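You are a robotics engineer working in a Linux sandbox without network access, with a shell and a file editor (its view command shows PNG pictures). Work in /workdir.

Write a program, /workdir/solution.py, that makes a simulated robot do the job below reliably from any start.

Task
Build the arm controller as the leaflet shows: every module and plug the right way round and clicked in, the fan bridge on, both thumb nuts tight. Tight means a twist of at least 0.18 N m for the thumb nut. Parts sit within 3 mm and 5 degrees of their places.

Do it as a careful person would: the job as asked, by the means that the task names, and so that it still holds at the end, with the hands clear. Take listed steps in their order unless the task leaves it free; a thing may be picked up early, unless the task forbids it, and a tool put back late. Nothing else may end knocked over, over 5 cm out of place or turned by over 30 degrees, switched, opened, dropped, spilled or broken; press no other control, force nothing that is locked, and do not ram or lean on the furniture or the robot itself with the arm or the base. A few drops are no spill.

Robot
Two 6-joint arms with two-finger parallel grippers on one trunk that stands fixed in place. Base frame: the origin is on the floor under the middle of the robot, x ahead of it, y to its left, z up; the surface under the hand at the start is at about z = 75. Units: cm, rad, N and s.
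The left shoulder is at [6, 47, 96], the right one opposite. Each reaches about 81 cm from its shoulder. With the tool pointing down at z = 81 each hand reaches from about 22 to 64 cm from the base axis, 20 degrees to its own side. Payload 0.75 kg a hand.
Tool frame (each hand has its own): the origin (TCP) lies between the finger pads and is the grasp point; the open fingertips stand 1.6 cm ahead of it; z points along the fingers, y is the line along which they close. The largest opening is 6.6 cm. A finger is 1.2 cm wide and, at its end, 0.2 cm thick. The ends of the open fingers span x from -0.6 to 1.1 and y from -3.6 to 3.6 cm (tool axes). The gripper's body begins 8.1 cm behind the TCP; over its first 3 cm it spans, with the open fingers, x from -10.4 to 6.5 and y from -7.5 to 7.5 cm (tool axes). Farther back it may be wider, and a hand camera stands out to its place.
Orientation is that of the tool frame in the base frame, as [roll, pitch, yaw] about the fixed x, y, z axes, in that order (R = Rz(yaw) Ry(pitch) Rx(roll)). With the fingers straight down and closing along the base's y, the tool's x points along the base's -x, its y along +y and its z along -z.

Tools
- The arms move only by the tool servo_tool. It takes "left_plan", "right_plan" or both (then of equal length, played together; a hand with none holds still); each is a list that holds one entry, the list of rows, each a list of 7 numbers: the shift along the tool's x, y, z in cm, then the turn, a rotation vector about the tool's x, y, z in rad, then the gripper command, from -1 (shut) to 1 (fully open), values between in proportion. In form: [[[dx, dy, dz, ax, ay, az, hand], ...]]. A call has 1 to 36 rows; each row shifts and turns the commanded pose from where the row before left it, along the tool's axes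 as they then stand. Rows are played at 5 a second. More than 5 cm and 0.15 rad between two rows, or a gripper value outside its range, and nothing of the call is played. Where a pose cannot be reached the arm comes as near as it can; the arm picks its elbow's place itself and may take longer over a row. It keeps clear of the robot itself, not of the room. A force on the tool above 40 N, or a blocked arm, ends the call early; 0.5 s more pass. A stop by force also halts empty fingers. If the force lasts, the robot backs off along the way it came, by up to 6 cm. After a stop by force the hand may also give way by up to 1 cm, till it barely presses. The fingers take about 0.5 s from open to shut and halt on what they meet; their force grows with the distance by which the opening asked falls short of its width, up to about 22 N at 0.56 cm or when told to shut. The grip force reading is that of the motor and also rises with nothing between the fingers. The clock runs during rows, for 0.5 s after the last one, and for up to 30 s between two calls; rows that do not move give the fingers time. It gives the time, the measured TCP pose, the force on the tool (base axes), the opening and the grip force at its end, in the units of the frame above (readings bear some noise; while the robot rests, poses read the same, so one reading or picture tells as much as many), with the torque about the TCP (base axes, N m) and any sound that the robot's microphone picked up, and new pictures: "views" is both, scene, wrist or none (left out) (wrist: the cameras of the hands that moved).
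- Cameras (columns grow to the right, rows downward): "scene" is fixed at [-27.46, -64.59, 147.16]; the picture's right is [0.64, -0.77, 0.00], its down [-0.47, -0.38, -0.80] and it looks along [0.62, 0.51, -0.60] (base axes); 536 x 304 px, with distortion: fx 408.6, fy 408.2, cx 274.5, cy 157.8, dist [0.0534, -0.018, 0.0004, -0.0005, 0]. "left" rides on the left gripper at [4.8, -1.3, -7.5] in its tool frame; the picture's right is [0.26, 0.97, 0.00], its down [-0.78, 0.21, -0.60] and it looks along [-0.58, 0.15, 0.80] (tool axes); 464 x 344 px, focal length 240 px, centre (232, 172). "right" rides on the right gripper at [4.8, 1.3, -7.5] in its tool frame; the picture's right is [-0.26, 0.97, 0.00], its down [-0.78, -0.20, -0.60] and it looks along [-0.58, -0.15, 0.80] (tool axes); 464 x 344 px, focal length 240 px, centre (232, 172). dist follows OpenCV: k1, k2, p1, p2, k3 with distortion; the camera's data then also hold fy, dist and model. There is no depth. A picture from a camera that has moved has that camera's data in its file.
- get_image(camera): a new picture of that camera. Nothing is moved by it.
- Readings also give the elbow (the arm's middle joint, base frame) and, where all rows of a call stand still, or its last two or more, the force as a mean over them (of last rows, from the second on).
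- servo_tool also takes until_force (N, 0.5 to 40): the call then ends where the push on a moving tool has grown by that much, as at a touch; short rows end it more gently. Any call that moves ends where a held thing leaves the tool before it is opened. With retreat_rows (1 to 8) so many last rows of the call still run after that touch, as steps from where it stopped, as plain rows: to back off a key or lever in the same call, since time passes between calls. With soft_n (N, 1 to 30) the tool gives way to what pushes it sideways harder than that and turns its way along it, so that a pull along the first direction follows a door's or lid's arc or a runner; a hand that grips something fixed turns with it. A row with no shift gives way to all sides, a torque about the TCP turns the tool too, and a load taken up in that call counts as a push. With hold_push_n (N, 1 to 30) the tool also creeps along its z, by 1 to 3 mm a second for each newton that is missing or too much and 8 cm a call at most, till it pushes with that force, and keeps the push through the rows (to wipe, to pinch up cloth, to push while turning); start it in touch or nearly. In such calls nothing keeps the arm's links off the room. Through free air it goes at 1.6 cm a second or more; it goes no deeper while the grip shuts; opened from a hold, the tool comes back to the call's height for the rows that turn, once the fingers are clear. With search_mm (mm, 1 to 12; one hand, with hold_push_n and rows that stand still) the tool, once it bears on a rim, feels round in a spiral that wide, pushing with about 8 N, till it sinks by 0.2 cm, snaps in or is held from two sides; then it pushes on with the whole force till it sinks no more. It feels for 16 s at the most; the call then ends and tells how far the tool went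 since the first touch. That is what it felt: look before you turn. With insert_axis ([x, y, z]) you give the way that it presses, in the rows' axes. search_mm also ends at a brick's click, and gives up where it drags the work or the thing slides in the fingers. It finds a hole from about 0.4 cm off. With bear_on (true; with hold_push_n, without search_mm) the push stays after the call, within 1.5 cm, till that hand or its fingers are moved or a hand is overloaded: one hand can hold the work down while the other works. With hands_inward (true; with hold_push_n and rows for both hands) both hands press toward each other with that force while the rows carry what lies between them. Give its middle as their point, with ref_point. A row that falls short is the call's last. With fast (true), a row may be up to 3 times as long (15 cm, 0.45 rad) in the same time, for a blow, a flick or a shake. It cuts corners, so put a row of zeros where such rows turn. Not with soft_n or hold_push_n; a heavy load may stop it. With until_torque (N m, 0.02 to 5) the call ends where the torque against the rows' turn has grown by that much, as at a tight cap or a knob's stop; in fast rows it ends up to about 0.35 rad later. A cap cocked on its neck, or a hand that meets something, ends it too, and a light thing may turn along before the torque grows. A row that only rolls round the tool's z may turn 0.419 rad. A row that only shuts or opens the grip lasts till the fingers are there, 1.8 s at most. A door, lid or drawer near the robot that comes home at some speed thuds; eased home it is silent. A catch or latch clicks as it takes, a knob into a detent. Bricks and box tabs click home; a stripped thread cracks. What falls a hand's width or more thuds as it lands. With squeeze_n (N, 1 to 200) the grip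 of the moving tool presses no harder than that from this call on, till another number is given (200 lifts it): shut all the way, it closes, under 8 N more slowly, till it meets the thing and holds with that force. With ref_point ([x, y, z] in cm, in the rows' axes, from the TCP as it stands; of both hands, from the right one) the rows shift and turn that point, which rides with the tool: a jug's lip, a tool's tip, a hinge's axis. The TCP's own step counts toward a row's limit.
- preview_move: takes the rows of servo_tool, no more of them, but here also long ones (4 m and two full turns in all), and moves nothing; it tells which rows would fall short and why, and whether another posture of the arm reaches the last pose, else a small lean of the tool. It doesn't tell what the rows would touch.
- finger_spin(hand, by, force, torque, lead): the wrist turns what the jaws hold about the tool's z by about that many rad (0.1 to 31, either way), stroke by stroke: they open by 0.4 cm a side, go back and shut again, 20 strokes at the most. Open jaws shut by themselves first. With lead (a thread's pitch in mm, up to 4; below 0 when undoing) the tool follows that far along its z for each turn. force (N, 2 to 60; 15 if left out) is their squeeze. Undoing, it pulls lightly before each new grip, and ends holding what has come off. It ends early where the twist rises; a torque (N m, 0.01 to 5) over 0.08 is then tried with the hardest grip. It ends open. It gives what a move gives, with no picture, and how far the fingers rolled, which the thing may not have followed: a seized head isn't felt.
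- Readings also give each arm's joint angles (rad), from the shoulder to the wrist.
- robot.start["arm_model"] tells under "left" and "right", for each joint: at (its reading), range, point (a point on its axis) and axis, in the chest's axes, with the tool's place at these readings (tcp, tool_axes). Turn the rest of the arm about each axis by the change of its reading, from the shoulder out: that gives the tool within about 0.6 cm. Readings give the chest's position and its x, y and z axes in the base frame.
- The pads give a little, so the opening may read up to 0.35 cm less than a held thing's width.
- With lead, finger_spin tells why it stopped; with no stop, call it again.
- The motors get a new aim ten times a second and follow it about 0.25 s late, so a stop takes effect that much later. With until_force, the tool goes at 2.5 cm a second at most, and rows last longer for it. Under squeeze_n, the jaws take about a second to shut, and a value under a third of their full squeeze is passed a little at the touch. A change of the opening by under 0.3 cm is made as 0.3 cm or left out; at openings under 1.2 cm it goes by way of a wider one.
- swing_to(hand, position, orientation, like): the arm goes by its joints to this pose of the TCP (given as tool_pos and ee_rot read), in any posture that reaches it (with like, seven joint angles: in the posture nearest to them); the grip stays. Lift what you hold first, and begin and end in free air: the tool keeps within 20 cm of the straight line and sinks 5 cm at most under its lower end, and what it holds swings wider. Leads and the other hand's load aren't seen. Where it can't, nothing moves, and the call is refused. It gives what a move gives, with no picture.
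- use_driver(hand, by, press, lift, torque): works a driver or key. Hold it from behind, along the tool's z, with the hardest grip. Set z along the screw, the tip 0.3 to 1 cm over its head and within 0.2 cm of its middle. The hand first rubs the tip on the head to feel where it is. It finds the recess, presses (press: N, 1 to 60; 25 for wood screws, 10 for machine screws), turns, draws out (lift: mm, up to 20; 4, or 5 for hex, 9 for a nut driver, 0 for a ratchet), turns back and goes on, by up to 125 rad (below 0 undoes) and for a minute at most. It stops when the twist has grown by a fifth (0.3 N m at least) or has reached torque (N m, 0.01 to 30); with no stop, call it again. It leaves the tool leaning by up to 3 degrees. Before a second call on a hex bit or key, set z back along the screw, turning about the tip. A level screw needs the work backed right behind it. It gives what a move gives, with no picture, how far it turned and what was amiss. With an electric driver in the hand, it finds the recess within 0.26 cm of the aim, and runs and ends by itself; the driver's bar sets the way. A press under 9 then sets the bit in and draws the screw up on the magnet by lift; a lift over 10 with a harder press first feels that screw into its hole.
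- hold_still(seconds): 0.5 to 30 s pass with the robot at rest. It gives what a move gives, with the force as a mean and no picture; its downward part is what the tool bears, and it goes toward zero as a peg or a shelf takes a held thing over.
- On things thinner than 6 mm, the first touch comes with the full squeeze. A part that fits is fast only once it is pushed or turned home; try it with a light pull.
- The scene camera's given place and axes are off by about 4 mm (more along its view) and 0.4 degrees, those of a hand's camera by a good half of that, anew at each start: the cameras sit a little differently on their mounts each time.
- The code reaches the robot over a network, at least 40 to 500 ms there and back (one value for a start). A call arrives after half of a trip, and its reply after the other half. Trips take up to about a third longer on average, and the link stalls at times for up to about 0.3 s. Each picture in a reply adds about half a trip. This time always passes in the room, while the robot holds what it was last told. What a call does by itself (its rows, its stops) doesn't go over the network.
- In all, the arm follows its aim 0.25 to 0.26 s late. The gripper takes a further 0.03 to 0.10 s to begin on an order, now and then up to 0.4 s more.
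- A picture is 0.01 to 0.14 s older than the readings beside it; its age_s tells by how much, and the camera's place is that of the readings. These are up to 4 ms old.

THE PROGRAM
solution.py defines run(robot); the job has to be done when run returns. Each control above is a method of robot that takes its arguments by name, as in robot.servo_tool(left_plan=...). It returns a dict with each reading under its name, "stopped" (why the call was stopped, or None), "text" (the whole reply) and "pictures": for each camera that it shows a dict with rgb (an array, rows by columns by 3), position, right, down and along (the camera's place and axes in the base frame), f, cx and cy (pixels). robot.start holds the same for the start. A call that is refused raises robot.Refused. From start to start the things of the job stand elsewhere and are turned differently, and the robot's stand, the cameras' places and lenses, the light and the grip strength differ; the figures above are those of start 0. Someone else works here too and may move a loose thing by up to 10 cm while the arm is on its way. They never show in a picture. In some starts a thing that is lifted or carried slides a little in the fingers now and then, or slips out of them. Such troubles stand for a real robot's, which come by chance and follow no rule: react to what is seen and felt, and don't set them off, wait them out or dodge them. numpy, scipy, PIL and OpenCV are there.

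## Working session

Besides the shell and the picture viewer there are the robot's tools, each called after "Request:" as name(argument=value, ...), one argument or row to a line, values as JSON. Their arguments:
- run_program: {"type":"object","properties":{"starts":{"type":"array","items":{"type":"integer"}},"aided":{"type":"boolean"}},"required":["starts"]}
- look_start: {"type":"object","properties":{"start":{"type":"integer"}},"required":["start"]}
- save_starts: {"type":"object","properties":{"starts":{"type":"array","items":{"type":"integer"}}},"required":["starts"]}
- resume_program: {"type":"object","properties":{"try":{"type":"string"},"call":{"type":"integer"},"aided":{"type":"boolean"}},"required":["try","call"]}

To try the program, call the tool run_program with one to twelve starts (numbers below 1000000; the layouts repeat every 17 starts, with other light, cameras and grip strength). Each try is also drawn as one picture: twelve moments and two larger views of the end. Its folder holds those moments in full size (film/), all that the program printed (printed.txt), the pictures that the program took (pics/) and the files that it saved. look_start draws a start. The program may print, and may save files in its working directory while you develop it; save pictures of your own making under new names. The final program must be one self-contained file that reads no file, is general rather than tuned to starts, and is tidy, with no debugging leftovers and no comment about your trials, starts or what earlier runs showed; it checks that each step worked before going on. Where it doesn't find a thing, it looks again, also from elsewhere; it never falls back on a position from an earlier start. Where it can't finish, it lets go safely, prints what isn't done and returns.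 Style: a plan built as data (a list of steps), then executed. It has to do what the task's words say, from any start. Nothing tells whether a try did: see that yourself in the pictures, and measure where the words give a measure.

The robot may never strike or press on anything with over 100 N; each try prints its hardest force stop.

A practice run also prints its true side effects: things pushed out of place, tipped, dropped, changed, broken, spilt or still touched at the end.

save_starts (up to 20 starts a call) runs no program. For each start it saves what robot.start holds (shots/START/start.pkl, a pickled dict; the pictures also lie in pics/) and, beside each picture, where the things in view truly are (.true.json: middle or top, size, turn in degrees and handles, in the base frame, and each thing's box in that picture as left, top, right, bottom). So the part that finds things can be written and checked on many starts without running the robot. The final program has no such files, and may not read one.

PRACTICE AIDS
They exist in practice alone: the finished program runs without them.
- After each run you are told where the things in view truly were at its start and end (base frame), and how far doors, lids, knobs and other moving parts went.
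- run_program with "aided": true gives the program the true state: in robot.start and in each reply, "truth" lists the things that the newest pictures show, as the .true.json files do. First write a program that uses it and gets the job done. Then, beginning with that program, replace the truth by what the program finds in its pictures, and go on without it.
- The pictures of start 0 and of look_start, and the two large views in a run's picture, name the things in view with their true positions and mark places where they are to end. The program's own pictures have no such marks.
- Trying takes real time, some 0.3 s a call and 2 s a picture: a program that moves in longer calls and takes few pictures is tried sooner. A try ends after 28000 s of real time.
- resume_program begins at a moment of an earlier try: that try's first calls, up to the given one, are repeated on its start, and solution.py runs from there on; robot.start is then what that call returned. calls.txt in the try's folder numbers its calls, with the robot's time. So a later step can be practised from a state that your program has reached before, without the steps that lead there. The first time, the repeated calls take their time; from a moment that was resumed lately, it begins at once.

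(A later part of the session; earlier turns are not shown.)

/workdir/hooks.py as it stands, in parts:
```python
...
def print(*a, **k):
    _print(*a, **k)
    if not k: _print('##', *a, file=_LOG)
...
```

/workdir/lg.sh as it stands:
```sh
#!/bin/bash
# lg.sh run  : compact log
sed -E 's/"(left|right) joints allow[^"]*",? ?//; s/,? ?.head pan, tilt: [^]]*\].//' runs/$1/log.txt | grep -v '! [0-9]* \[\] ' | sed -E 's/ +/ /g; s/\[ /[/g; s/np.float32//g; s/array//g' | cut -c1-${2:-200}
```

```bash
cd /workdir; cat hooks.py | head -150; ls runs/036_start208; sed -n 1115,1150p runs/036_start208/calls.txt | cut -c1-250
```

```text
# ================================================================ development hooks
import pickle as _pk, time as _tm, sys as _sys
np.set_printoptions(precision=2, suppress=True, linewidth=200)
_LOG = open('log.txt', 'w', buffering=1); _V = []; _S = dict(bench=None, calls=0, t=0)
def _p(*a): print(*a, file=_LOG)
def _vec(T): v = to_vector(T); return np.r_[v[:3] * 10, np.degrees(v[3:])].round(1)
def _wrap(owner, name, after=None, before=None):
    f = owner[name] if isinstance(owner, dict) else getattr(owner, name)
    def g(*a, **k):
        s = None
        try: s = before(*a, **k) if before else None
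        except SystemError: raise
        except Exception as e: _p('HOOK', name, repr(e))
        r = f(*a, **k)
        try: after and after(r, s, *a, **k)
        except SystemError: raise
        except Exception as e: _p('HOOK', name, repr(e))
        return r
    owner.__setitem__(name, g) if isinstance(owner, dict) else setattr(owner, name, g)
def _looked(v, s, b, arm):
    _V.append(dict(f=v.focal, c=v.centre, pose=v.pose, tool=arm.pose, w=arm.width, arm=arm.name, board=b.calibration.pose,
                   things=[(t.name, t.pose if t.known else None) for t in [b.tray, b.board] + b.parts]))
    _S['view'] = v
def _refresh(*a, **k):
    b = _S['bench']
    if _V: _V[-1]['things'] = [(t.name, t.pose if t.known else None) for t in [b.tray, b.board] + b.parts]
def _noted(r, s, arm, reply):
    _S['t'] = reply.get('time_s', 0); _S['calls'] += 1
    if _S['t'] > _S.get('cap', 4500): raise SystemError('dev time cap')
    x = [l for l in reply['text'].split('\n') if not l.startswith(('left_', 'right_', 'chest', 'time')) and l.strip() and 'joints allow' not in l and 'stops so far' not in l and 'head pan' not in l]
    if x and reply is not arm.robot.start: _p('      !', _S['calls'], x, 'F', arm.force, 'T', arm.twist)
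_G = globals()
_wrap(Bench, '__init__', lambda r, s, b, robot: _S.update(bench=b))
_wrap(Bench, 'look', _looked)
_wrap(Bench, 'fit_board', lambda r, s, b, v: _p('  look %d %s board %.2f' % (len(_V), v.arm.name, r.agreement), _vec(inverse(v.arm.pose) @ r.motion @ v.arm.pose), 'sd', (np.sqrt(np.diag(r.doubt)) * [10, 10, 10, 57, 57, 57]).round(1)[:3]))
_wrap(_G, 'judge', lambda r, s, *a, **k: _S.update(score=r.score, share=r.share))
_wrap(Bench, 'follow', lambda r, s, b, v, part, *a: (a or not part.known) and (_p('    follow', part.name, '%.2f %.2f' % (_S.get('score', 0), _S.get('share', 0)), _vec(inverse(s) @ part.pose) if part.known else 'LOST'), _refresh()), lambda b, v, part, *a: part.pose)
_wrap(Bench, 'take_stock', lambda r, s, b, v, *a: ([_p('    found', p.name, _vec(inverse(b.board.pose) @ p.pose)) for p in s if p.known], r and _p('    hunches', [(k.name, round(x.score, 2), apply(x.pose, k.shape.middle).round(1).tolist()) for x, k in r]), _refresh()), lambda b, v, *a: [p for p in b.parts if not p.known])
_wrap(_G, 'check_way_round', lambda r, s, b, v, part: abs(heading(inverse(s) @ part.pose)) > .3 and _p('    TURNED', part.name, _vec(inverse(s) @ part.pose)), lambda b, v, part: part.pose)
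_wrap(_G, 'take_hold', lambda r, s, b, part, h: _p('  holds w %.2f' % h.arm.width, _vec(h.grip @ part.local)) if r else _p('  LIES OTHERWISE'),
      lambda b, part, h: _p('pick', part.name, h.arm.name, 'across', h.grip[:3, 1].round(1), 'tilt %.2f' % -np.arcsin((part.pose @ h.grip)[2, 0] * -1), 'MAKESHIFT' * h.makeshift, 'at', part.pose[:3, 3], 'call', _S['calls']) or _S.update(grip=h.grip))
_wrap(Planner, 'best_route', lambda r, s, pl, seats: _p('  route', pl.part.name, '%.1f' % r.strain, r.hold and r.hold.arm.name, '' if r.spot is None else 'spot %s up %s' % (r.spot[:2, 3], r.spot[2, :3]), '%.1fs' % (_tm.process_time() - s)), lambda *a: _tm.process_time())
_wrap(_G, 'look_in_hand', lambda r, s, b, arm, **k: (_p('    in hand', _vec(_S['grip'] @ arm.load.local), '|', *_S.pop('fits')), _refresh()))
_wrap(_G, 'inspect', lambda r, s, b, arm, part, seat, d: (_p('    inspect', part.name, '%.2f %.2f' % (_S['score'], _S['share']), _vec(inverse(seat) @ part.local)), _refresh()))
_wrap(Arm, 'note', _noted)
_wrap(_G, 'settle', lambda r, s, sc, kind, place: _p('    settle', kind.name, len(sc), '%.2f' % r.score, r.pose is not None and (apply(r.pose, kind.shape.middle), r.pose[2, :3])))
_wrap(Bench, 'identify', lambda r, s, b, v, place: r[0].score > 0.2 and _p('      identify', r[1].name, '%.2f' % r[0].score, place))
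_wrap(Bench, 'examine', _refresh)
_wrap(_G, 'locate', lambda r, s, v, o, m, origin, d, *a: any(d is x for x in GRASP_DOUBTS) and _S.setdefault('fits', []).append('%.2f %s' % (r.agreement, _vec(inverse(origin) @ r.motion @ origin)[[0, 2, 4]])))
_wrap(Arm, 'wring', lambda r, s, *a: _p('    wring', r))
_wrap(Bench, 'travel', lambda r, s, b, arm, *a: arm.load and _p('    carried %d rows, top %.1f' % (_S['rows'], _S['top']), 'off', ((arm.pose - a[0])[:3, 3] * 10).round(0)))
_wrap(Arm, 'move', None, lambda arm, *g, **k: _S.update(rows=len(g), top=max(p[2, 3] for p in g) - FLOOR))
_wrap(Arm, 'ease', lambda r, s, arm, goal, pts, *a, **k: _p('    ease %d steps, left %.2f' % (_S['calls'] - s, r), ((apply(arm.pose, pts) - apply(goal, pts)).mean(0)[:2] * 10).round(1), 'F', arm.force), lambda *a, **k: _S['calls'])
_wrap(Arm, 'withdraw', lambda r, s, arm, start, h: _p('    withdraw %d steps' % (_S['calls'] - s), 'worst %.1f' % _S['worst']), lambda arm, start, h: _S.update(worst=0, line=apply(start, FINGERTIP)) or _S['calls'])
_wrap(Arm, 'nudge', lambda r, s, arm, *a, **k: 'line' in _S and _S.update(worst=max(_S['worst'], 10 * norm((apply(arm.pose, FINGERTIP) - _S['line'])[:2]))))
_wrap(Arm, 'press', lambda r, s, arm, l: _p('    press %d steps' % (_S['calls'] - s[0]), 'click' if arm.clicked else 'NO CLICK', 'F', arm.force, 'moved', ((arm.pose - s[1])[:3, 3] * 10).round(1)), lambda arm, l: (_S['calls'], arm.pose))
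_wrap(Arm, 'roll', lambda r, s, arm, angle, *a, **k: _p('    roll %.2f -> %.2f T %.3f' % (s[0], arm.angles[5], arm.twist), 'F', arm.force, 'w', arm.width, 'moved', ((arm.pose - s[1])[:3, 3] * 10).round(1)), lambda arm, *a, **k: (arm.angles[5], arm.pose))
_wrap(_G, 'carry_out', None, lambda b, action, args: _p('==', action.__name__, args, 't %.0f' % _S['t']))
_print, _run = print, run
def print(*a, **k):
    _print(*a, **k)
    if not k: _print('##', *a, file=_LOG)
def run(robot):
    try: _G.get('experiment', lambda robot: False)(robot) or _run(robot)
    except SystemError as e: print(e)
    except Exception as e:
        import traceback; _p(traceback.format_exc()); print('CRASH', repr(e)[:200])
    finally: _pk.dump(_V, open('log.pkl', 'wb')); _print('cpu %.0f' % _tm.process_time(), 'looks', len(_V))
_wrap(Arm, 'centre', lambda r, s, arm, goal, pt: _p('    centre %d steps' % (_S['calls'] - s[0]), 'from', s[1], 'to', (apply(inverse(_S['bench'].board.pose) @ arm.pose, pt)[2]).round(2), ((apply(arm.pose, pt) - apply(goal, pt)) * 10).round(1)), lambda arm, goal, pt: (_S['calls'], (apply(inverse(_S['bench'].board.pose) @ arm.pose, pt)[2]).round(2)))
calls.txt
film
film.png
log.pkl
log.txt
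pics
printed.txt
solution.py
1115 1479.3 s servo_tool
1116 1480.7 s servo_tool
1117 1481.6 s servo_tool
1118 1482.7 s servo_tool
1119 1486.2 s servo_tool
1120 1486.3 s get_image
1121 1488.1 s servo_tool
1122 1489.1 s servo_tool
1123 1490.0 s servo_tool
1124 1491.1 s servo_tool
1125 1492.0 s servo_tool
1126 1493.0 s servo_tool
1127 1494.0 s servo_tool
1128 1495.2 s servo_tool
1129 1496.2 s servo_tool
1130 1497.2 s servo_tool
1131 1498.2 s servo_tool
1132 1499.2 s servo_tool
1133 1500.2 s servo_tool
1134 1501.2 s servo_tool
1135 1502.6 s servo_tool
1136 1504.2 s servo_tool
1137 1505.6 s servo_tool
1138 1507.2 s servo_tool
1139 1508.6 s servo_tool
1140 1516.4 s servo_tool
1141 1517.6 s servo_tool
1142 1520.0 s servo_tool
1143 1521.4 s servo_tool
1144 1522.4 s servo_tool
1145 1523.4 s servo_tool
1146 1524.4 s servo_tool
1147 1528.0 s servo_tool
1148 1528.1 s get_image
1149 1529.7 s servo_tool
1150 1530.7 s servo_tool
```

```bash
cd /workdir; ./lg.sh 036_start256 150 | grep -E "^==|pick|route|setback|wring|roll|centre|!" | grep -v snap | head -150; cat shots/256/pics/*scene*.true.json 2>/dev/null | head -5; ls shots/256 shots/256/*
```

```text
== look_over_kit () t 0
== plug_in ('processor', 'processor') t 58
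 route processor 0.2 left 0.1s
pick processor left across [1. -0. 0.] tilt -0.00 at [51.79 28.89 75.4 ] call 12
== plug_in ('regulator', 'regulator') t 125
 route regulator 20.1 right spot [42. -2.79] up [0. 0. 1.] 0.4s
pick regulator right across [-0. -1. 0.] tilt 0.30 MAKESHIFT at [53.13 -3.23 75.4 ] call 61
 route regulator 8.1 left 0.2s
pick regulator left across [-1. 0. 0.] tilt 0.12 at [42.16 -2.6 75.4 ] call 104
== plug_in ('relay', 'relay') t 295
 route relay 15.0 right spot [41.5 -1.74] up [0. 0. 1.] 0.3s
pick relay right across [-1. 0. 0.] tilt -0.00 at [52.71 -10.78 75.41] call 174
 route relay 3.0 left 0.3s
pick relay left across [-0. -1. 0.] tilt 0.12 at [41.57 -1.6 75.4 ] call 219
== plug_in ('red driver', 'BASE') t 435
 route red driver 0.2 left 0.2s
pick red driver left across [0. 1. 0.] tilt -0.00 at [45.21 23.79 75.4 ] call 271
== plug_in ('yellow driver', 'LIFT') t 501
 route yellow driver 7.5 left 0.1s
pick yellow driver left across [0. 1. 0.] tilt 0.00 at [45.31 30.88 75.41] call 320
== plug_in ('white driver', 'GRIP') t 567
 route white driver 0.1 left 0.2s
pick white driver left across [-0. -1. 0.] tilt -0.00 at [38.77 23.73 75.4 ] call 370
== plug_in ('terminal plug', 'inner terminal') t 629
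 route terminal plug 5.7 left 0.2s
 route terminal plug 0.9 left 0.4s
pick terminal plug left across [-1. 0. 0.] tilt 0.12 at [38.4 -3.34 75.42] call 414
== plug_in ('terminal plug', 'outer terminal') t 719
 route terminal plug 6.3 left 0.2s
pick terminal plug left across [1. -0. 0.] tilt -0.47 at [38.34 -10.28 75.4 ] call 481
== lay_on_studs ('fan bridge',) t 786
 route fan bridge 0.7 left 0.1s
pick fan bridge left across [-0. -1. 0.] tilt 0.12 at [53.52 10.22 75.4 ] call 529
== screw_on ('thumb nut', 'first stud') t 856
 route thumb nut 14.0 right spot [38.66 -3.23] up [0. 0. 1.] 1.1s
 route thumb nut 9.9 right spot [40.16 -1.72] up [0. 0. 1.] 1.3s
pick thumb nut right across [1. -0. 0.] tilt 0.12 at [45.62 -3.18 75.47] call 581
 route thumb nut 14.1 right spot [31.25 -3.2 ] up [0. 0. 1.] 0.8s
 route thumb nut 3.0 left 0.7s
pick thumb nut left across [-1. 0. 0.] tilt -0.00 at [40.33 -1.47 75.4 ] call 632
 roll -2.24 -> 2.69 T 0.040 F [-1. 1.2 3.4] w 2.48 moved [0. 0.7 -0.9]
 centre 6 steps from 6.6 to 6.04 [-0.4 -0.3 -1.1]
 roll -2.71 -> 2.70 T 0.020 F [2.2 -3.1 5. ] w 2.44 moved [-0.3 0.7 -1.7]
 centre 11 steps from 6.67 to 6.11 [0. 0.4 0.1]
 roll -2.69 -> 2.68 T 0.030 F [3.4 -3.2 6.5] w 2.44 moved [-0. 0.6 -3.1]
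 centre 8 steps from 6.97 to 6.11 [-0.3 -0.5 0.7]
 roll -2.70 -> 2.69 T 0.030 F [0.5 -1. 5.8] w 2.44 moved [0.8 0.8 -2.5]
 centre 6 steps from 6.87 to 6.01 [0.2 -0.1 0.5]
 roll -2.71 -> 2.70 T -0.010 F [2.9 -2.2 -0.2] w 2.44 moved [-0.1 1. -0.6]
 centre 3 steps from 6.72 to 5.97 [-0.1 0. 0.8]
 roll -2.70 -> 2.69 T 0.010 F [0.1 0.2 -0.9] w 2.49 moved [-0.6 0.4 0.1]
 centre 13 steps from 6.58 to 5.81 [-0.4 0.3 0.2]
 roll -2.69 -> 2.70 T 0.030 F [-3.6 2.6 0.7] w 2.48 moved [0.2 0.1 -1.3]
 centre 9 steps from 6.63 to 5.69 [-0.3 -0.4 -0.1]
 ! 805 ['stopped in row 8 (left hand): the torque grew by the amount asked; the commanded pose is now the measured one'] F [-0.4 0.4 0.9] T -0.2
 roll -2.70 -> -1.68 T -0.200 F [-0.4 0.4 0.9] w 2.42 moved [-1. -0.2 -0.4]
 centre 5 steps from 6.29 to 5.75 [-0.4 -0.1 0.8]
 roll -2.70 -> -2.68 T 0.170 F [1. -0.3 -0.1] w 2.44 moved [0. -0. 0.]
 roll -2.68 -> -2.63 T 0.250 F [-0.5 -1. 0.5] w 2.44 moved [-0.1 0.1 -0. ]
 roll -2.63 -> -2.57 T 0.350 F [2.6 -2.1 0.8] w 2.44 moved [-0. -0. -0.]
 wring True
== screw_on ('thumb nut', 'second stud') t 1255
 route thumb nut 16.0 right spot [38.74 -3.16] up [0. 0. 1.] 0.9s
pick thumb nut right across [-1. 0. 0.] tilt 0.24 at [45.71 -10.1 75.46] call 831
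 route thumb nut 5.2 left 0.6s
pick thumb nut left across [0. 1. 0.] tilt -0.00 at [38.73 -3.13 75.4 ] call 872
 ! 877 ['left hand out of reach, approached as far as the arm can: row 11 (row 11: joint 2 at its end (1 is at the shoulder); short by 0.6 cm and 0.01
 roll -0.89 -> 2.69 T 0.010 F [-1.2 2.8 7.9] w 2.44 moved [2.4 -0.5 -1.1]
 centre 11 steps from 7.29 to 6.2 [-0.4 0.4 0.4]
 roll -2.70 -> 2.68 T 0.030 F [-2.1 2.3 9.2] w 2.44 moved [-0.2 0. -2.7]
 centre 14 steps from 7.36 to 5.96 [-1.4 1.7 -1.8]
 roll -2.70 -> 2.68 T 0.030 F [-0.4 -1.9 10.9] w 2.45 moved [-1.1 -0.9 -3.6]
 centre 7 steps from 6.61 to 6.2 [0. 0.3 1.1]
 roll -2.70 -> 2.69 T 0.000 F [2.3 -4.1 6.4] w 2.44 moved [-0.1 0.6 -5. ]
 centre 3 steps from 6.54 to 6.12 [-0.3 -0.1 0.6]
 roll -2.70 -> 2.69 T 0.030 F [3.7 -5.4 5.8] w 2.44 moved [1. 0.6 -2.5]
 centre 10 steps from 6.99 to 6.12 [-0.2 -0.4 1.4]
 roll -2.70 -> 2.69 T 0.070 F [-0.9 0.5 0.4] w 2.44 moved [1. 0.7 -1.1]
 centre 14 steps from 6.11 to 5.81 [0.7 0.3 -1.1]
 roll -2.70 -> 2.69 T 0.050 F [1.7 -1.7 0.2] w 2.44 moved [-0. 0.2 -0.5]
 centre 14 steps from 6.75 to 6.23 [0.5 -0.7 3.9]
 ! 1065 ['stopped in row 23 (left hand): the torque grew by the amount asked; the commanded pose is now the measured one'] F [2.8 -2.5 1.8] T -0.16
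 roll -2.70 -> 0.33 T -0.160 F [2.8 -2.5 1.8] w 2.44 moved [-1.1 3.1 -1.2]
 centre 14 steps from 6.1 to 5.73 [0.1 -0.3 -0.6]
 roll -2.71 -> -2.68 T 0.250 F [-5.6 5.7 0.6] w 2.48 moved [-0. -0. 0.]
 roll -2.68 -> -2.63 T 0.260 F [3.7 -4.6 4. ] w 2.48 moved [0.1 -0.1 -0.1]
 roll -2.63 -> -2.55 T 0.190 F [3.5 -5.3 5.6] w 2.51 moved [-0. -0.1 -0.3]
 roll -2.55 -> -2.46 T 0.160 F [0.1 -0.4 0.9] w 2.51 moved [-0.2 0.4 0.1]
 roll -2.46 -> -2.37 T 0.130 F [-3.1 3.1 1. ] w 2.49 moved [0.2 0.6 -0.1]
 roll -2.37 -> -2.27 T 0.100 F [-0.4 -0.3 0.1] w 2.44 moved [-0. -0.5 -0.1]
 roll -2.27 -> -2.18 T 0.250 F [2.2 -4.6 4.8] w 2.44 moved [0.1 0.2 -0.1]
 roll -2.18 -> -2.07 T 0.380 F [-0.8 -0.1 0.6] w 2.44 moved [-0.2 -0.2 0.1]
 wring False
 centre 3 steps from 6.49 to 5.82 [-0.1 0.2 0.6]
 ! 1102 ['stopped in row 3 (left hand): the torque grew by the amount asked; the commanded pose is now the measured one'] F [4.9 -3.5 1.9] T -0.13
 roll -2.71 -> -2.64 T -0.130 F [4.9 -3.5 1.9] w 2.44 moved [0.3 -1.4 0.1]
 centre 14 steps from 6.17 to 5.58 [-0.8 0.8 -1.6]
 roll -2.70 -> -2.68 T 0.230 F [3.3 -4.2 1.5] w 2.44 moved [-0. -0.1 -0. ]
 roll -2.68 -> -2.63 T 0.330 F [-3.2 3.3 0.3] w 2.44 moved [0. -0. 0.1]
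 roll -2.63 -> -2.57 T 0.360 F [-2.5 2.1 0.6] w 2.45 moved [-0. -0.1 -0. ]
 wring True
== draw_back () t 1705
## the controller is built
{"time_s": 0.0, "things": [{"name": "fan bridge", "centre": [53.2, 10.0, 76.2], "size": [18.0, 4.4, 1.6], "yaw": -90.0, "tilt": 0, "foot_top_z": [75.4, 77.0], "box": [275, 152, 312, 171]}, {"name": "processor module", "centre": [51.5, 28.0, 76.3], "size": [5.2, 2.4, 1.9], "yaw": -90.0, "tilt": 0, "foot_top_z": [75.4, 77.3], "box": [261, 141, 274, 149]}, {"name": "regulator module", "centre": [52.5, -4.0, 76.4], "size": [3.4, 2.2, 1.9], "yaw": -90.0, "tilt": 0, "foot_top_z": [75.4, 77.3], "box": [305, 168, 316, 178]}, {"name": "relay", "centre": [52.5, -11.0, 76.6], "size": [2.0, 1.6, 2.4], "yaw": -90.0, "tilt": 0, "foot_top_z": [75.4, 77.8]}, {"name": "driver module", "centre": [45.0, 23.5, 76.5], "size": [1.8, 2.2, 2.2], "yaw": -90.0, "tilt": 0, "foot_top_z": [75.4, 77.6]}, {"name": "driver module", "centre": [45.0, 30.5, 76.5], "size": [1.8, 2.2, 2.2], "yaw": -90.0, "tilt": 0, "foot_top_z": [75.4, 77.6], "box": [242, 140, 251, 148]}, {"name": "driver module", "centre": [38.5, 23.5, 76.5], "size": [1.8, 2.2, 2.2], "yaw": -90.0, "tilt": 0, "foot_top_z": [75.4, 77.6], "box": [229, 147, 237, 155]}, {"name": "terminal plug", "centre": [38.0, -3.5, 76.5], "size": [2.2, 1.4, 2.2], "yaw": -90.0, "tilt": 0, "foot_top_z": [75.4, 77.6], "box": [255, 173, 263, 183]}, {"name": "terminal plug", "centre": [38.0, -10.5, 76.5], "size": [2.2, 1.4, 2.2], "yaw": -90.0, "tilt": 0, "foot_top_z": [75.4, 77.6], "box": [264, 182, 272, 193]}, {"name": "thumb nut", "centre": [45.2, -3.5, 76.1], "size": [2.6, 2.6, 1.4], "yaw": -90.0, "tilt": 0, "foot_top_z": [75.4, 76.8], "box": [279, 173, 290, 180]}, {"name": "thumb nut", "centre": [45.2, -10.5, 76.1], "size":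 [2.6, 2.6, 1.4], "yaw": -90.0, "tilt": 0, "foot_top_z": [75.4, 76.8], "box": [290, 181, 301, 189]}, {"name": "controller board", "centre": [42.7, 10.0, 78.4], "size": [18.4, 12.0, 6.0], "yaw": -90.0, "tilt": 0, "foot_top_z": [75.4, 81.4], "box": [232, 139, 291, 177]}, {"name": "antistatic work tray", "centre": [45.5, 10.0, 75.5], "size": [50.0, 21.0, 1.0], "yaw": -90.0, "tilt": 0, "foot_top_z": [75.0, 76.0], "box": [215, 140, 317, 201]}]}shots/256/start.pkl

shots/256:
pics
start.pkl

shots/256/pics:
000_left.json
000_left.png
000_left.true.json
000_right.json
000_right.png
000_right.true.json
000_scene.json
000_scene.png
000_scene.true.json
```

View /workdir/runs/036_start256/film.png

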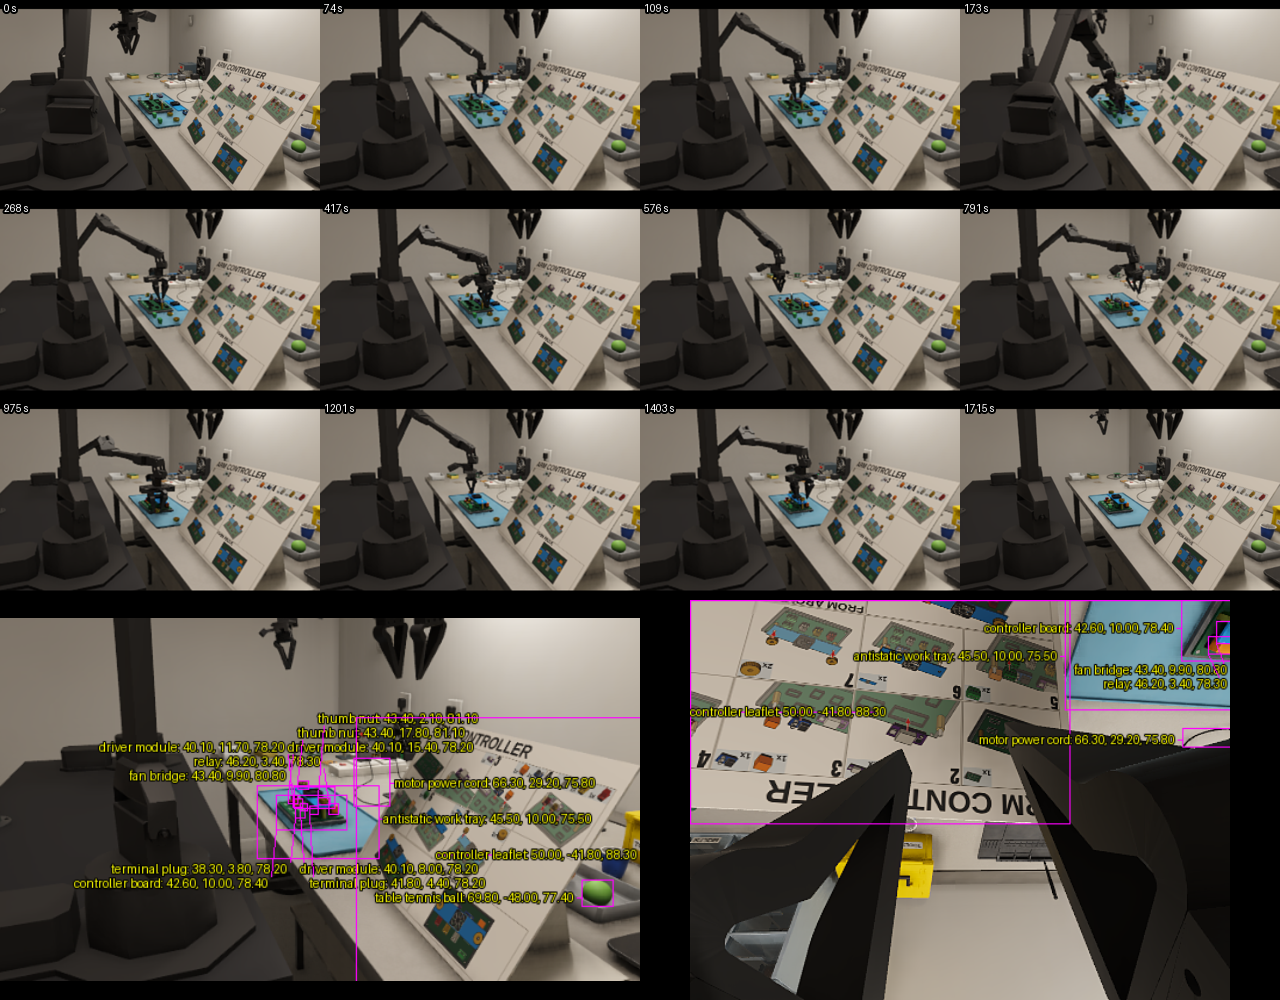

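```bash
cd /workdir; ls runs/036_start256/film runs/036_start208/film; grep -o '"name": "controller leaflet"[^}]*' shots/256/pics/*.true.json shots/1/pics/*.true.json shots/4/pics/*.true.json shots/208/pics/*.true.json | cut -c1-220
python3 - <<'E'
import cv2, numpy as np, glob
for run in ('036_start256','036_start208'):
    fs=sorted(glob.glob(f'runs/{run}/film/*.png'))
    a=cv2.imread(fs[0],0); print(run,a.shape)
    h,w=a.shape
    box=(slice(int(.45*h),int(.85*h)),slice(int(.62*w),int(.85*w)))
    for f in fs[1:]:
        b=cv2.imread(f,0)
        if b.shape!=a.shape: continue
        print(f, np.round(cv2.phaseCorrelate(a[box].astype(np.float32),b[box].astype(np.float32))[0],2), np.abs(a[box].astype(int)-b[box]).mean().round(1))
E
```

```text
runs/036_start208/film:
00_0s.png
01_65s.png
02_113s.png
03_169s.png
04_269s.png
05_417s.png
06_639s.png
07_833s.png
08_1030s.png
09_1204s.png
10_1482s.png
11_1767s.png

runs/036_start256/film:
00_0s.png
01_74s.png
02_109s.png
03_173s.png
04_268s.png
05_417s.png
06_576s.png
07_791s.png
08_975s.png
09_1201s.png
10_1403s.png
11_1715s.png
shots/4/pics/000_left.true.json:"name": "controller leaflet", "centre": [50.2, -40.6, 88.3], "size": [42.0, 19.3, 26.5], "yaw": -97.0, "tilt": 0, "foot_top_z": [75.0, 101.5]
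shots/4/pics/000_right.true.json:"name": "controller leaflet", "centre": [50.2, -40.6, 88.3], "size": [42.0, 19.3, 26.5], "yaw": -97.0, "tilt": 0, "foot_top_z": [75.0, 101.5], "box": [0, 149, 212, 344]
shots/4/pics/000_scene.true.json:"name": "controller leaflet", "centre": [50.2, -40.6, 88.3], "size": [42.0, 19.3, 26.5], "yaw": -97.0, "tilt": 0, "foot_top_z": [75.0, 101.5], "box": [373, 133, 556, 251]
shots/208/pics/000_left.true.json:"name": "controller leaflet", "centre": [50.1, -40.6, 88.3], "size": [42.0, 19.3, 26.5], "yaw": -97.0, "tilt": 0, "foot_top_z": [75.0, 101.5]
shots/208/pics/000_right.true.json:"name": "controller leaflet", "centre": [50.1, -40.6, 88.3], "size": [42.0, 19.3, 26.5], "yaw": -97.0, "tilt": 0, "foot_top_z": [75.0, 101.5], "box": [0, 134, 230, 344]
shots/208/pics/000_scene.true.json:"name": "controller leaflet", "centre": [50.1, -40.6, 88.3], "size": [42.0, 19.3, 26.5], "yaw": -97.0, "tilt": 0, "foot_top_z": [75.0, 101.5], "box": [307, 56, 517, 183]
036_start256 (400, 640)
runs/036_start256/film/01_74s.png [0.02 0.02] 5.9
runs/036_start256/film/02_109s.png [0.02 0.02] 5.9
runs/036_start256/film/03_173s.png [0.02 0.  ] 3.3
runs/036_start256/film/04_268s.png [0.02 0.02] 6.7
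runs/036_start256/film/05_417s.png [0.02 0.02] 6.7
runs/036_start256/film/06_576s.png [0.02 0.02] 6.7
runs/036_start256/film/07_791s.png [0.02 0.02] 6.7
runs/036_start256/film/08_975s.png [0.02 0.02] 6.8
runs/036_start256/film/09_1201s.png [0.02 0.02] 6.7
runs/036_start256/film/10_1403s.png [0.02 0.02] 6.8
runs/036_start256/film/11_1715s.png [0.01 0.03] 4.5
036_start208 (400, 640)
runs/036_start208/film/01_65s.png [ 0.08 -0.01] 24.9
runs/036_start208/film/02_113s.png [-0.32 -0.17] 33.7
runs/036_start208/film/03_169s.png [ 0.59 -0.18] 34.7
runs/036_start208/film/04_269s.png [0.59 0.07] 25.2
runs/036_start208/film/05_417s.png [0.6  0.06] 25.1
runs/036_start208/film/06_639s.png [0.59 0.09] 25.1
runs/036_start208/film/07_833s.png [0.58 0.1 ] 25.1
runs/036_start208/film/08_1030s.png [0.59 0.05] 25.2
runs/036_start208/film/09_1204s.png [0.58 0.06] 25.1
runs/036_start208/film/10_1482s.png [0.61 0.06] 25.1
runs/036_start208/film/11_1767s.png [ 0.81 -0.01] 23.7
```

```bash
cd /workdir; python3 - <<'E'
import cv2, numpy as np, glob
fs=sorted(glob.glob('runs/036_start208/film/*.png'))
im=[cv2.imread(f) for f in fs]
cv2.imwrite('v/a.png',np.vstack([np.hstack(im[1:3]),np.hstack(im[3:5])]))
E
sed -n 50,110p runs/036_start208/calls.txt | awk '{printf "%s:%s:%s  ", $1,$2,$4} END {print ""}'; cat src/h_grasp.py
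```

```text
50:84.6:servo_tool  51:86.0:servo_tool  52:87.4:servo_tool  53:89.6:servo_tool  54:91.0:servo_tool  55:92.0:servo_tool  56:93.0:servo_tool  57:94.1:servo_tool  58:95.2:servo_tool  59:96.2:servo_tool  60:97.2:servo_tool  61:98.2:servo_tool  62:99.2:servo_tool  63:100.4:servo_tool  64:100.5:get_image  65:102.5:servo_tool  66:105.5:servo_tool  67:107.7:servo_tool  68:110.5:servo_tool  69:113.3:servo_tool  70:113.4:get_image  71:116.9:servo_tool  72:117.0:get_image  73:121.9:servo_tool  74:122.0:get_image  75:125.0:servo_tool  76:126.0:servo_tool  77:127.0:servo_tool  78:128.0:servo_tool  79:128.1:get_image  80:130.3:servo_tool  81:131.5:servo_tool  82:131.6:get_image  83:133.0:servo_tool  84:134.0:servo_tool  85:135.0:servo_tool  86:136.0:servo_tool  87:137.0:servo_tool  88:138.4:servo_tool  89:139.4:servo_tool  90:140.4:servo_tool  91:141.4:servo_tool  92:142.4:servo_tool  93:143.3:servo_tool  94:144.5:servo_tool  95:145.5:servo_tool  96:148.7:servo_tool  97:150.1:servo_tool  98:150.2:get_image  99:152.1:servo_tool  100:160.7:servo_tool  101:163.9:servo_tool  102:164.0:get_image  103:165.5:servo_tool  104:166.4:servo_tool  105:167.4:servo_tool  106:168.4:servo_tool  107:169.4:servo_tool  108:170.4:servo_tool  109:171.4:servo_tool  110:172.4:servo_tool  


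# ---------------------------------------------------------------- choosing a hand, a grip and a place

# A hold's grip is the tool's pose in the part's axes. A makeshift hold serves to move the part, never to fit it.
Hold = namedtuple('Hold', 'arm grip width makeshift', defaults=[False])
Route = namedtuple('Route', 'strain part hold seat spot')
TILTS = (0.0, 0.12, -0.12, 0.24, -0.24, 0.36, -0.36, 0.47, -0.47)
STEEPEST = (-0.85, 0.58)                          # tilts at which the gripper's body still clears the floor
PICK_PLAY, NARROW_PLAY, RELEASE_PLAY = 1.5, 0.8, 1.2                      # how much wider than the part the jaws open
BOARD_MARKS = lattice((-5, -8, PCB_TOP), (5, 8, PCB_TOP), 2.0)
FERRY_STRAIN, OFF_TRAY_STRAIN, MAKESHIFT_STRAIN, RETRY_STRAIN = 6.0, 5.0, 6.0, 12.0


def upright_grips(part):
    tip = FINGERTIP if part.kind.symmetry else FINGERTIP * (0, 0, 1)
    return [(shift(*point) @ turn(z=np.radians(angle + flip)) @ POINTING_DOWN @ turn(y=tilt) @ shift(*-tip), width)
            for point, angle, width in part.kind.grips for flip in (0, 180) for tilt in TILTS]


def level_grips(part, middle, size, tilts):
    """Grips through a point of a part, however it lies, across each of its level axes; size holds the widths."""
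    pose, lowest = part.pose, apply(part.pose, part.shape.points)[:, 2].min()
    axes = (pose if part.kind.symmetry else pose @ turn(z=np.arctan2(-pose[2, 0], pose[2, 1])))[:3, :3].T
    for across, width in zip([*axes, *-axes], [*size, *size]):
        if abs(across[2]) < 0.5 and width < FULL_OPENING - 1:
            sideways = unit(np.cross(across, (0, 0, -1)))
            for tilt in tilts:
                tool = frame(middle, np.c_[sideways, across, np.cross(sideways, across)]) @ turn(y=tilt)
                depth = min(0.35, (middle[2] - lowest - 0.5) / -tool[2, 2])
                yield inverse(pose) @ tool @ shift(z=depth) @ shift(*-FINGERTIP), width


def waist_grips(part):
    return level_grips(part, apply(part.pose, part.shape.waist), part.shape.high - part.shape.low, (STEEPEST[1], 0.3, 0.0, -0.3))


def top_grips(part):
    """Shallow grips, for a part that lies too close to other things for the fingers to get down beside it."""
    pose, boxes = part.pose, part.shape.boxes
    tops = apply(pose, boxes.mean(1))[:, 2] + np.ptp(boxes, axis=1) @ np.abs(pose[2, :3]) / 2
    corners = boxes[tops > part.top - 0.5].reshape(-1, 3)
    middle = apply(pose, (corners.min(0) + corners.max(0)) / 2)
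    return level_grips(part, np.r_[middle[:2], part.top - 0.3], np.ptp(corners, axis=0), (0.3, 0.0, -0.3))


def uprightness(pose):
    """Which way up a part comes to rest from this pose: 1 on its feet, 0 on a side, -1 on its head."""
    return np.sign(pose[2, 2]) * (np.argmax(np.abs(pose[2, :3])) == 2)


def topple(part, pose):
    """The angle through which a part falls onto a face when it is let go in this pose."""
    up = pose[2, :3] if part.kind.symmetry else np.array([norm(pose[2, :2]), pose[2, 2]])
    return np.arccos(min(np.abs(up).max(), 1.0))


def best_posture(part, hold):
    """The pose, within the hand's tilts, in which to set a part down so that it comes to rest as upright as can be."""
    def badness(pose):
        too_tall = np.ptp(apply(pose, part.shape.points)[:, 2]) > 4.2
        return 1.8 * topple(part, pose) - uprightness(pose) + 3 * too_tall

    poses = [POINTING_DOWN @ turn(y=tilt) @ inverse(hold.grip) for tilt in np.linspace(*STEEPEST, 72)]
    return part.shape.resting(min(poses, key=badness))


class Planner:
    """Weighs the ways to handle one part among the other things as they now lie."""

    def __init__(self, bench, part):
        self.bench, self.part = bench, part
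        self.relief, self.others = bench.relief(0.8, [part]), bench.things([part])
        choices = [upright_grips, waist_grips, top_grips] if part.upright else [waist_grips, top_grips]
        self.holds = [Hold(arm, grip, width, grips is not choices[0])
                      for grips in choices for grip, width in grips(part) for arm in bench.arms]

    def strain(self, hold, pose, play):
        """How awkward it is to hold the part at this pose: by stretch, tilt, crowding and reaching past the tray's ends."""
        tool = pose @ hold.grip
        q, palm = hold.arm.angles_at(tool), apply(tool, PALM_POINTS)
        if q is None or self.relief.headroom(palm) < 0.3:
            return np.inf
        fingers = apply(tool, open_fingers(hold.width + play))
        low = fingers[fingers[:, 2] < FLOOR + 8]
        room = min([gap(low, thing) for thing in self.others if norm((thing.middle - tool[:3, 3])[:2]) < thing.shape.radius + 8]
                   + [np.linalg.norm(np.maximum(fingers[:, ::2] - PLATFORM, 0), axis=1).min()])
        excesses = [(1.0 - q[2]) / 0.3, slant(tool @ POINTING_DOWN) / 0.3, (0.5 - room) / 0.1, self.bench.overhang(palm) - 0.5]
        return float((np.maximum(excesses, 0) ** 2).sum()) if room > 0.03 and excesses[3] < 5.5 else np.inf

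    def pick(self, hold):
        """The strain of taking the part as it lies, and how much wider than it the jaws should open."""
        pose = self.part.pose
        failures = sum((np.abs(offset(pose @ hold.grip, tool)) < (0.8, 0.4, 0.2)).all() for tool in self.bench.holds_tried)
        extra = hold.arm.parked + MAKESHIFT_STRAIN * hold.makeshift + RETRY_STRAIN * failures
        return min((extra + self.strain(hold, pose, play) + 8 * (PICK_PLAY - play), play) for play in (PICK_PLAY, NARROW_PLAY))

    def seat_strain(self, hold, seat):
        """Strain at a seat on the board, where the camera should see the board and a nut needs room to roll."""
        board, is_nut = self.bench.board.pose, not self.part.kind.symmetry
        tool = board @ seat @ hold.grip
        roll = joint_angles(hold.arm.name, tool)[5]
        if hold.makeshift or is_nut and (slant(tool @ POINTING_DOWN) > 0.05 or roll > 0.5):
            return np.inf
        x, y, z = apply(inverse(tool @ hold.arm.mount) @ board, BOARD_MARKS).T
        in_sight = ((np.abs(x) < 0.9 * z) & (y > -0.7 * z) & (y < -0.2 * z)).sum()
        return self.strain(hold, board @ seat, RELEASE_PLAY) + 4 * np.exp(-in_sight / 5) + 0.2 * (roll + np.pi) * is_nut

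    def free_spots(self, postures, spacing):
        """Pairs of a detour and a pose where the part may be laid down, on the tray or just in front of it."""
        bench, shape = self.bench, self.part.shape
        places = apply(bench.tray.pose, lattice((-15, -21, 0), (15, 21, 0), spacing))
        in_front = (PLATFORM[0] + 8 < places[:, 0]) & (places[:, 0] < bench.tray.pose[0, 3])
        for posture in postures:
            ground = self.relief.under(places[:, None] + apply(posture, lattice(shape.low - 0.3, shape.high + 0.3, 1.0)))
            on_tray, on_table = (np.abs(ground - height).max(1) < 0.05 for height in (FLOOR, TABLE))
            for place, free, inside in zip(places, on_tray | (on_table & in_front), on_tray):
                if free:
                    spot = shift(*place[:2], FLOOR if inside else TABLE) @ posture
                    yield OFF_TRAY_STRAIN * (not inside) + 0.05 * norm(to_vector(inverse(self.part.pose) @ spot) * (1, 1, 1, 5, 5, 5)), spot

    def any_way_round(self, posture):
        return self.free_spots([turn(z=yaw) @ posture for yaw in np.arange(8) * np.pi / 4], 3.0)

    def put_aside(self, hold):
        """The best route by which this hold lays the part down, as upright as can be."""
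        posture = best_posture(self.part, hold)
        unsteadiness = 2 * apply(posture, self.part.shape.middle)[2] + (topple(self.part, posture) / 0.07) ** 2
        routes = [Route(detour + unsteadiness + self.strain(hold, spot, RELEASE_PLAY), self.part, hold, None, spot)
                  for detour, spot in self.any_way_round(posture)]
        return min(routes, key=lambda route: route.strain, default=Route(np.inf, self.part, hold, None, None))

    def onward(self, hold, seats):
        """What this hold can do: bring an upright part to a seat, or turn a tumbled one toward its feet."""
        if self.part.upright:
            return min((Route(self.seat_strain(hold, seat), self.part, hold, seat, None) for seat in seats),
                       key=lambda route: route.strain)
        if uprightness(best_posture(self.part, hold)) > min(uprightness(self.part.pose), 0):
            return self.put_aside(hold)
        return Route(np.inf, self.part, hold, None, None)

    def cheapest(self, strains, spot, play, limit):
        """The hold, if any, whose strain so far and at this spot add up to the least under limit; and that sum."""
        choice = None
        for i in np.argsort(strains):
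            if strains[i] >= limit:
                break
            total = strains[i] + self.strain(self.holds[i], spot, play)
            if total < limit:
                limit, choice = total, self.holds[i]
        return limit, choice

    def best_route(self, seats):
        """The best way onward: at once, or first to a spot where the part is taken anew."""
        part = self.part
        picks = np.array([self.pick(hold)[0] for hold in self.holds])
        routes = [self.onward(hold, seats) for hold in self.holds]
        ends = np.array([route.strain + MAKESHIFT_STRAIN * route.hold.makeshift for route in routes])
        if not np.isfinite(picks).any() or not np.isfinite(ends).any():
            return Route(np.inf, part, None, None, None)
        best = routes[np.argmin(picks + ends)]._replace(strain=(picks + ends).min())
        if best.strain > picks.min() + ends.min() + FERRY_STRAIN:
            spots = (self.free_spots([turn(z=heading(self.bench.board.pose))], 1.5) if part.upright
                     else self.any_way_round(part.shape.resting(part.pose)))
            for detour, spot in spots:
                rest, second = self.cheapest(ends + detour + FERRY_STRAIN, spot, PICK_PLAY, best.strain - picks.min())
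                total, first = self.cheapest(picks + rest, spot, RELEASE_PLAY, best.strain if second else 0)
                if first:
                    best = Route(total, part, first, None, spot)
        return best
```

View /workdir/v/a.png

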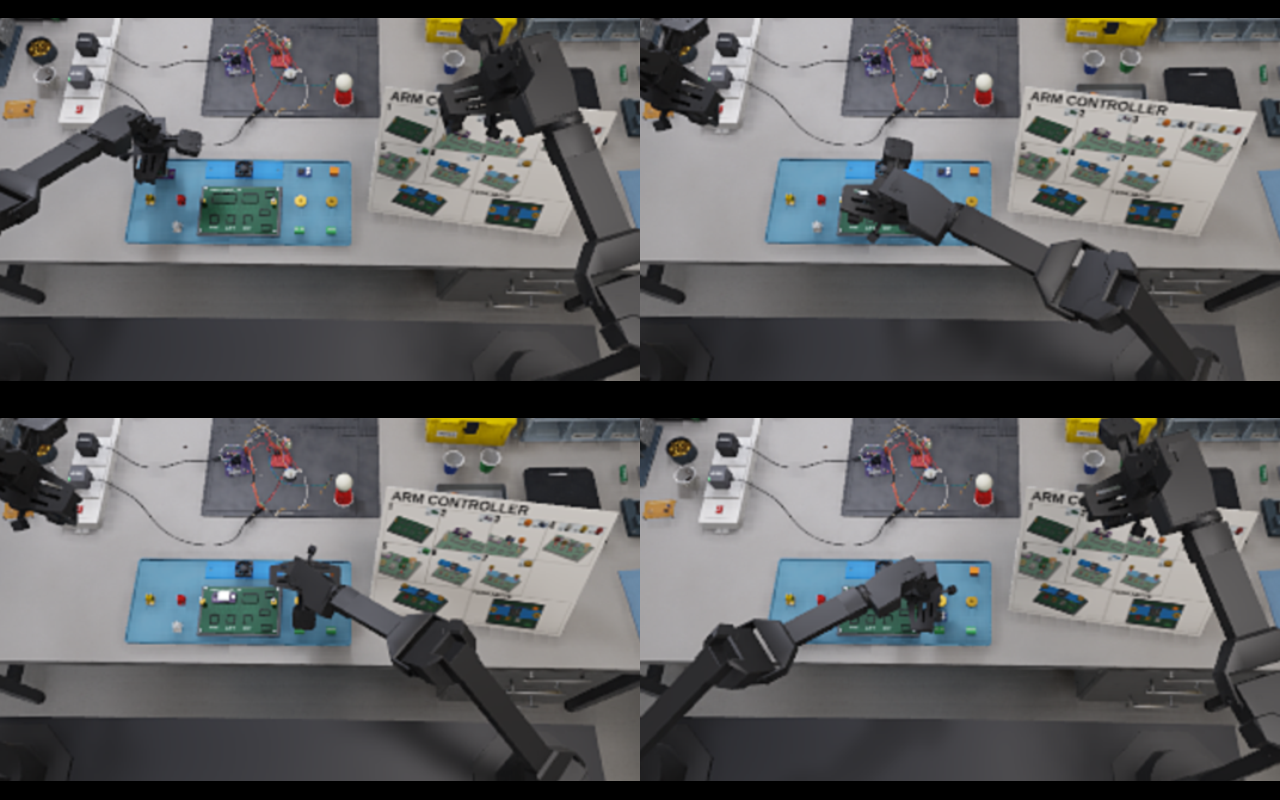

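```bash
cd /workdir; cat src/e_kin.py; grep -n "PALM_POINTS\|def open_fingers\|FINGERTIP" src/a_geom.py src/b_shape.py src/c_models.py src/d_vision.py; sed -n '/^FINGERTIP/,/^KIT/p' src/c_models.py | head -50
```

```text
# ---------------------------------------------------------------- arm geometry

SHOULDER = {'left': np.array([6.0, 47.0, 96.0]), 'right': np.array([6.0, -47.0, 96.0])}
UPPER_ARM, FOREARM, HAND, ELBOW_SET = np.hypot(30.0, 6.0), 30.0, 19.97, np.arctan2(6.0, 30.0)
LOWEST_ANGLES = np.array([-2.9, -1.7, 0.5, -1.5, 0.3, -2.9])
HIGHEST_ANGLES = np.array([2.9, 1.19, 2.8, 1.5, 2.1, 2.9])
PARKING_ANGLES = {'left': (-0.35, 0.1, 1.3, 0, 1.6, 0), 'right': (0.35, 0.1, 1.3, 0, 1.6, 0)}
JOINT_STIFFNESS = np.array([43.0, 265.0, 227.0, 10.0, 37.0, 10.0])         # N m per rad
POINTING_DOWN = turn(y=np.pi)


def about_y(angle):
    c, s = np.cos(angle), np.sin(angle)
    return np.array([[c, 0, s], [0, 1, 0], [-s, 0, c]])


def about_z(angle):
    c, s = np.cos(angle), np.sin(angle)
    return np.array([[c, -s, 0], [s, c, 0], [0, 0, 1]])


def tool_pose(hand, q):
    upper, fore = q[1] + ELBOW_SET, q[1] + q[2]
    wrist = [UPPER_ARM * np.sin(upper) + FOREARM * np.sin(fore), 0, UPPER_ARM * np.cos(upper) + FOREARM * np.cos(fore)]
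    axes = about_z(q[0]) @ about_y(fore) @ about_z(q[3]) @ about_y(q[4]) @ about_z(q[5])
    return frame(SHOULDER[hand] + about_z(q[0]) @ wrist + HAND * axes[:, 2], axes)


def joint_angles(hand, pose):
    """The six angles for a tool pose; beyond its reach, the arm is stretched toward it."""
    x, y, z = pose[:3, 3] - HAND * pose[:3, 2] - SHOULDER[hand]
    cosine = (x * x + y * y + z * z - UPPER_ARM ** 2 - FOREARM ** 2) / (2 * UPPER_ARM * FOREARM)
    bend, waist = np.arccos(np.clip(cosine, -1, 1)), np.arctan2(y, x)
    upper = np.arctan2(np.hypot(x, y), z) - np.arctan2(FOREARM * np.sin(bend), UPPER_ARM + FOREARM * np.cos(bend))
    m = (about_z(waist) @ about_y(upper + bend)).T @ pose[:3, :3]
    return np.array([waist, upper - ELBOW_SET, bend + ELBOW_SET, np.arctan2(m[1, 2], m[0, 2]),
                     np.arccos(np.clip(m[2, 2], -1, 1)), np.arctan2(m[2, 1], -m[2, 0])])


def path(hand, start, goal, stride, straight=True):
    """Poses from start to goal, close enough for rows of servo_tool; the tool turns as the joints lead it."""
    q0, q1 = joint_angles(hand, start), joint_angles(hand, goal)
    count = 1
    while True:
        poses = [tool_pose(hand, q) for q in np.linspace(q0, q1, count + 1)]
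        if straight:
            poses = [frame(point, pose[:3, :3]) for point, pose in zip(np.linspace(start[:3, 3], goal[:3, 3], count + 1), poses)]
        rows = rows_along(poses)
        excess = max(np.linalg.norm(rows[:, :3], axis=1).max() / stride, np.linalg.norm(rows[:, 3:], axis=1).max() / 0.14)
        if excess <= 1:
            return poses
        count = int(count * excess) + 1


def rows_along(poses):
    return np.array([to_vector(inverse(a) @ b) for a, b in zip(poses, poses[1:])])
src/c_models.py:131:FINGERTIP = np.array([0.35, 0.0, 1.5])
src/c_models.py:132:PALM_POINTS = np.vstack([lattice((-10.4, -7.5, -7.8), (6.5, 7.5, -7.8), 1.5), cylinder(None, 0, 0, 4.5, -20, -20, 8)[1]])
src/c_models.py:146:def open_fingers(opening):
FINGERTIP = np.array([0.35, 0.0, 1.5])
PALM_POINTS = np.vstack([lattice((-10.4, -7.5, -7.8), (6.5, 7.5, -7.8), 1.5), cylinder(None, 0, 0, 4.5, -20, -20, 8)[1]])
FINGER_EDGES = np.array([[(0.58, 0, 1.496), (0.06, 0, 1.506)],
                         [(-0.258, 0.035, 1.148), (-1.576, 0.392, -2.549)],
                         [(0.865, 0.407, 1.253), (1.362, 1.468, -1.2)]])


def finger_points(finger):
    shank = np.linspace(finger.points[4:8], finger.points[:4], 20)
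    return np.vstack([*shank, *(shank + np.roll(shank, 1, 1)) / 2, finger.points[8:]])


FINGER_POINTS = {side: finger_points(finger) for side, finger in FINGERS.items()}


def open_fingers(opening):
    """Points on the outside of both fingers, in the tool's axes."""
    return np.vstack([points + (0, side * opening / 2, 0) for side, points in FINGER_POINTS.items()])
```

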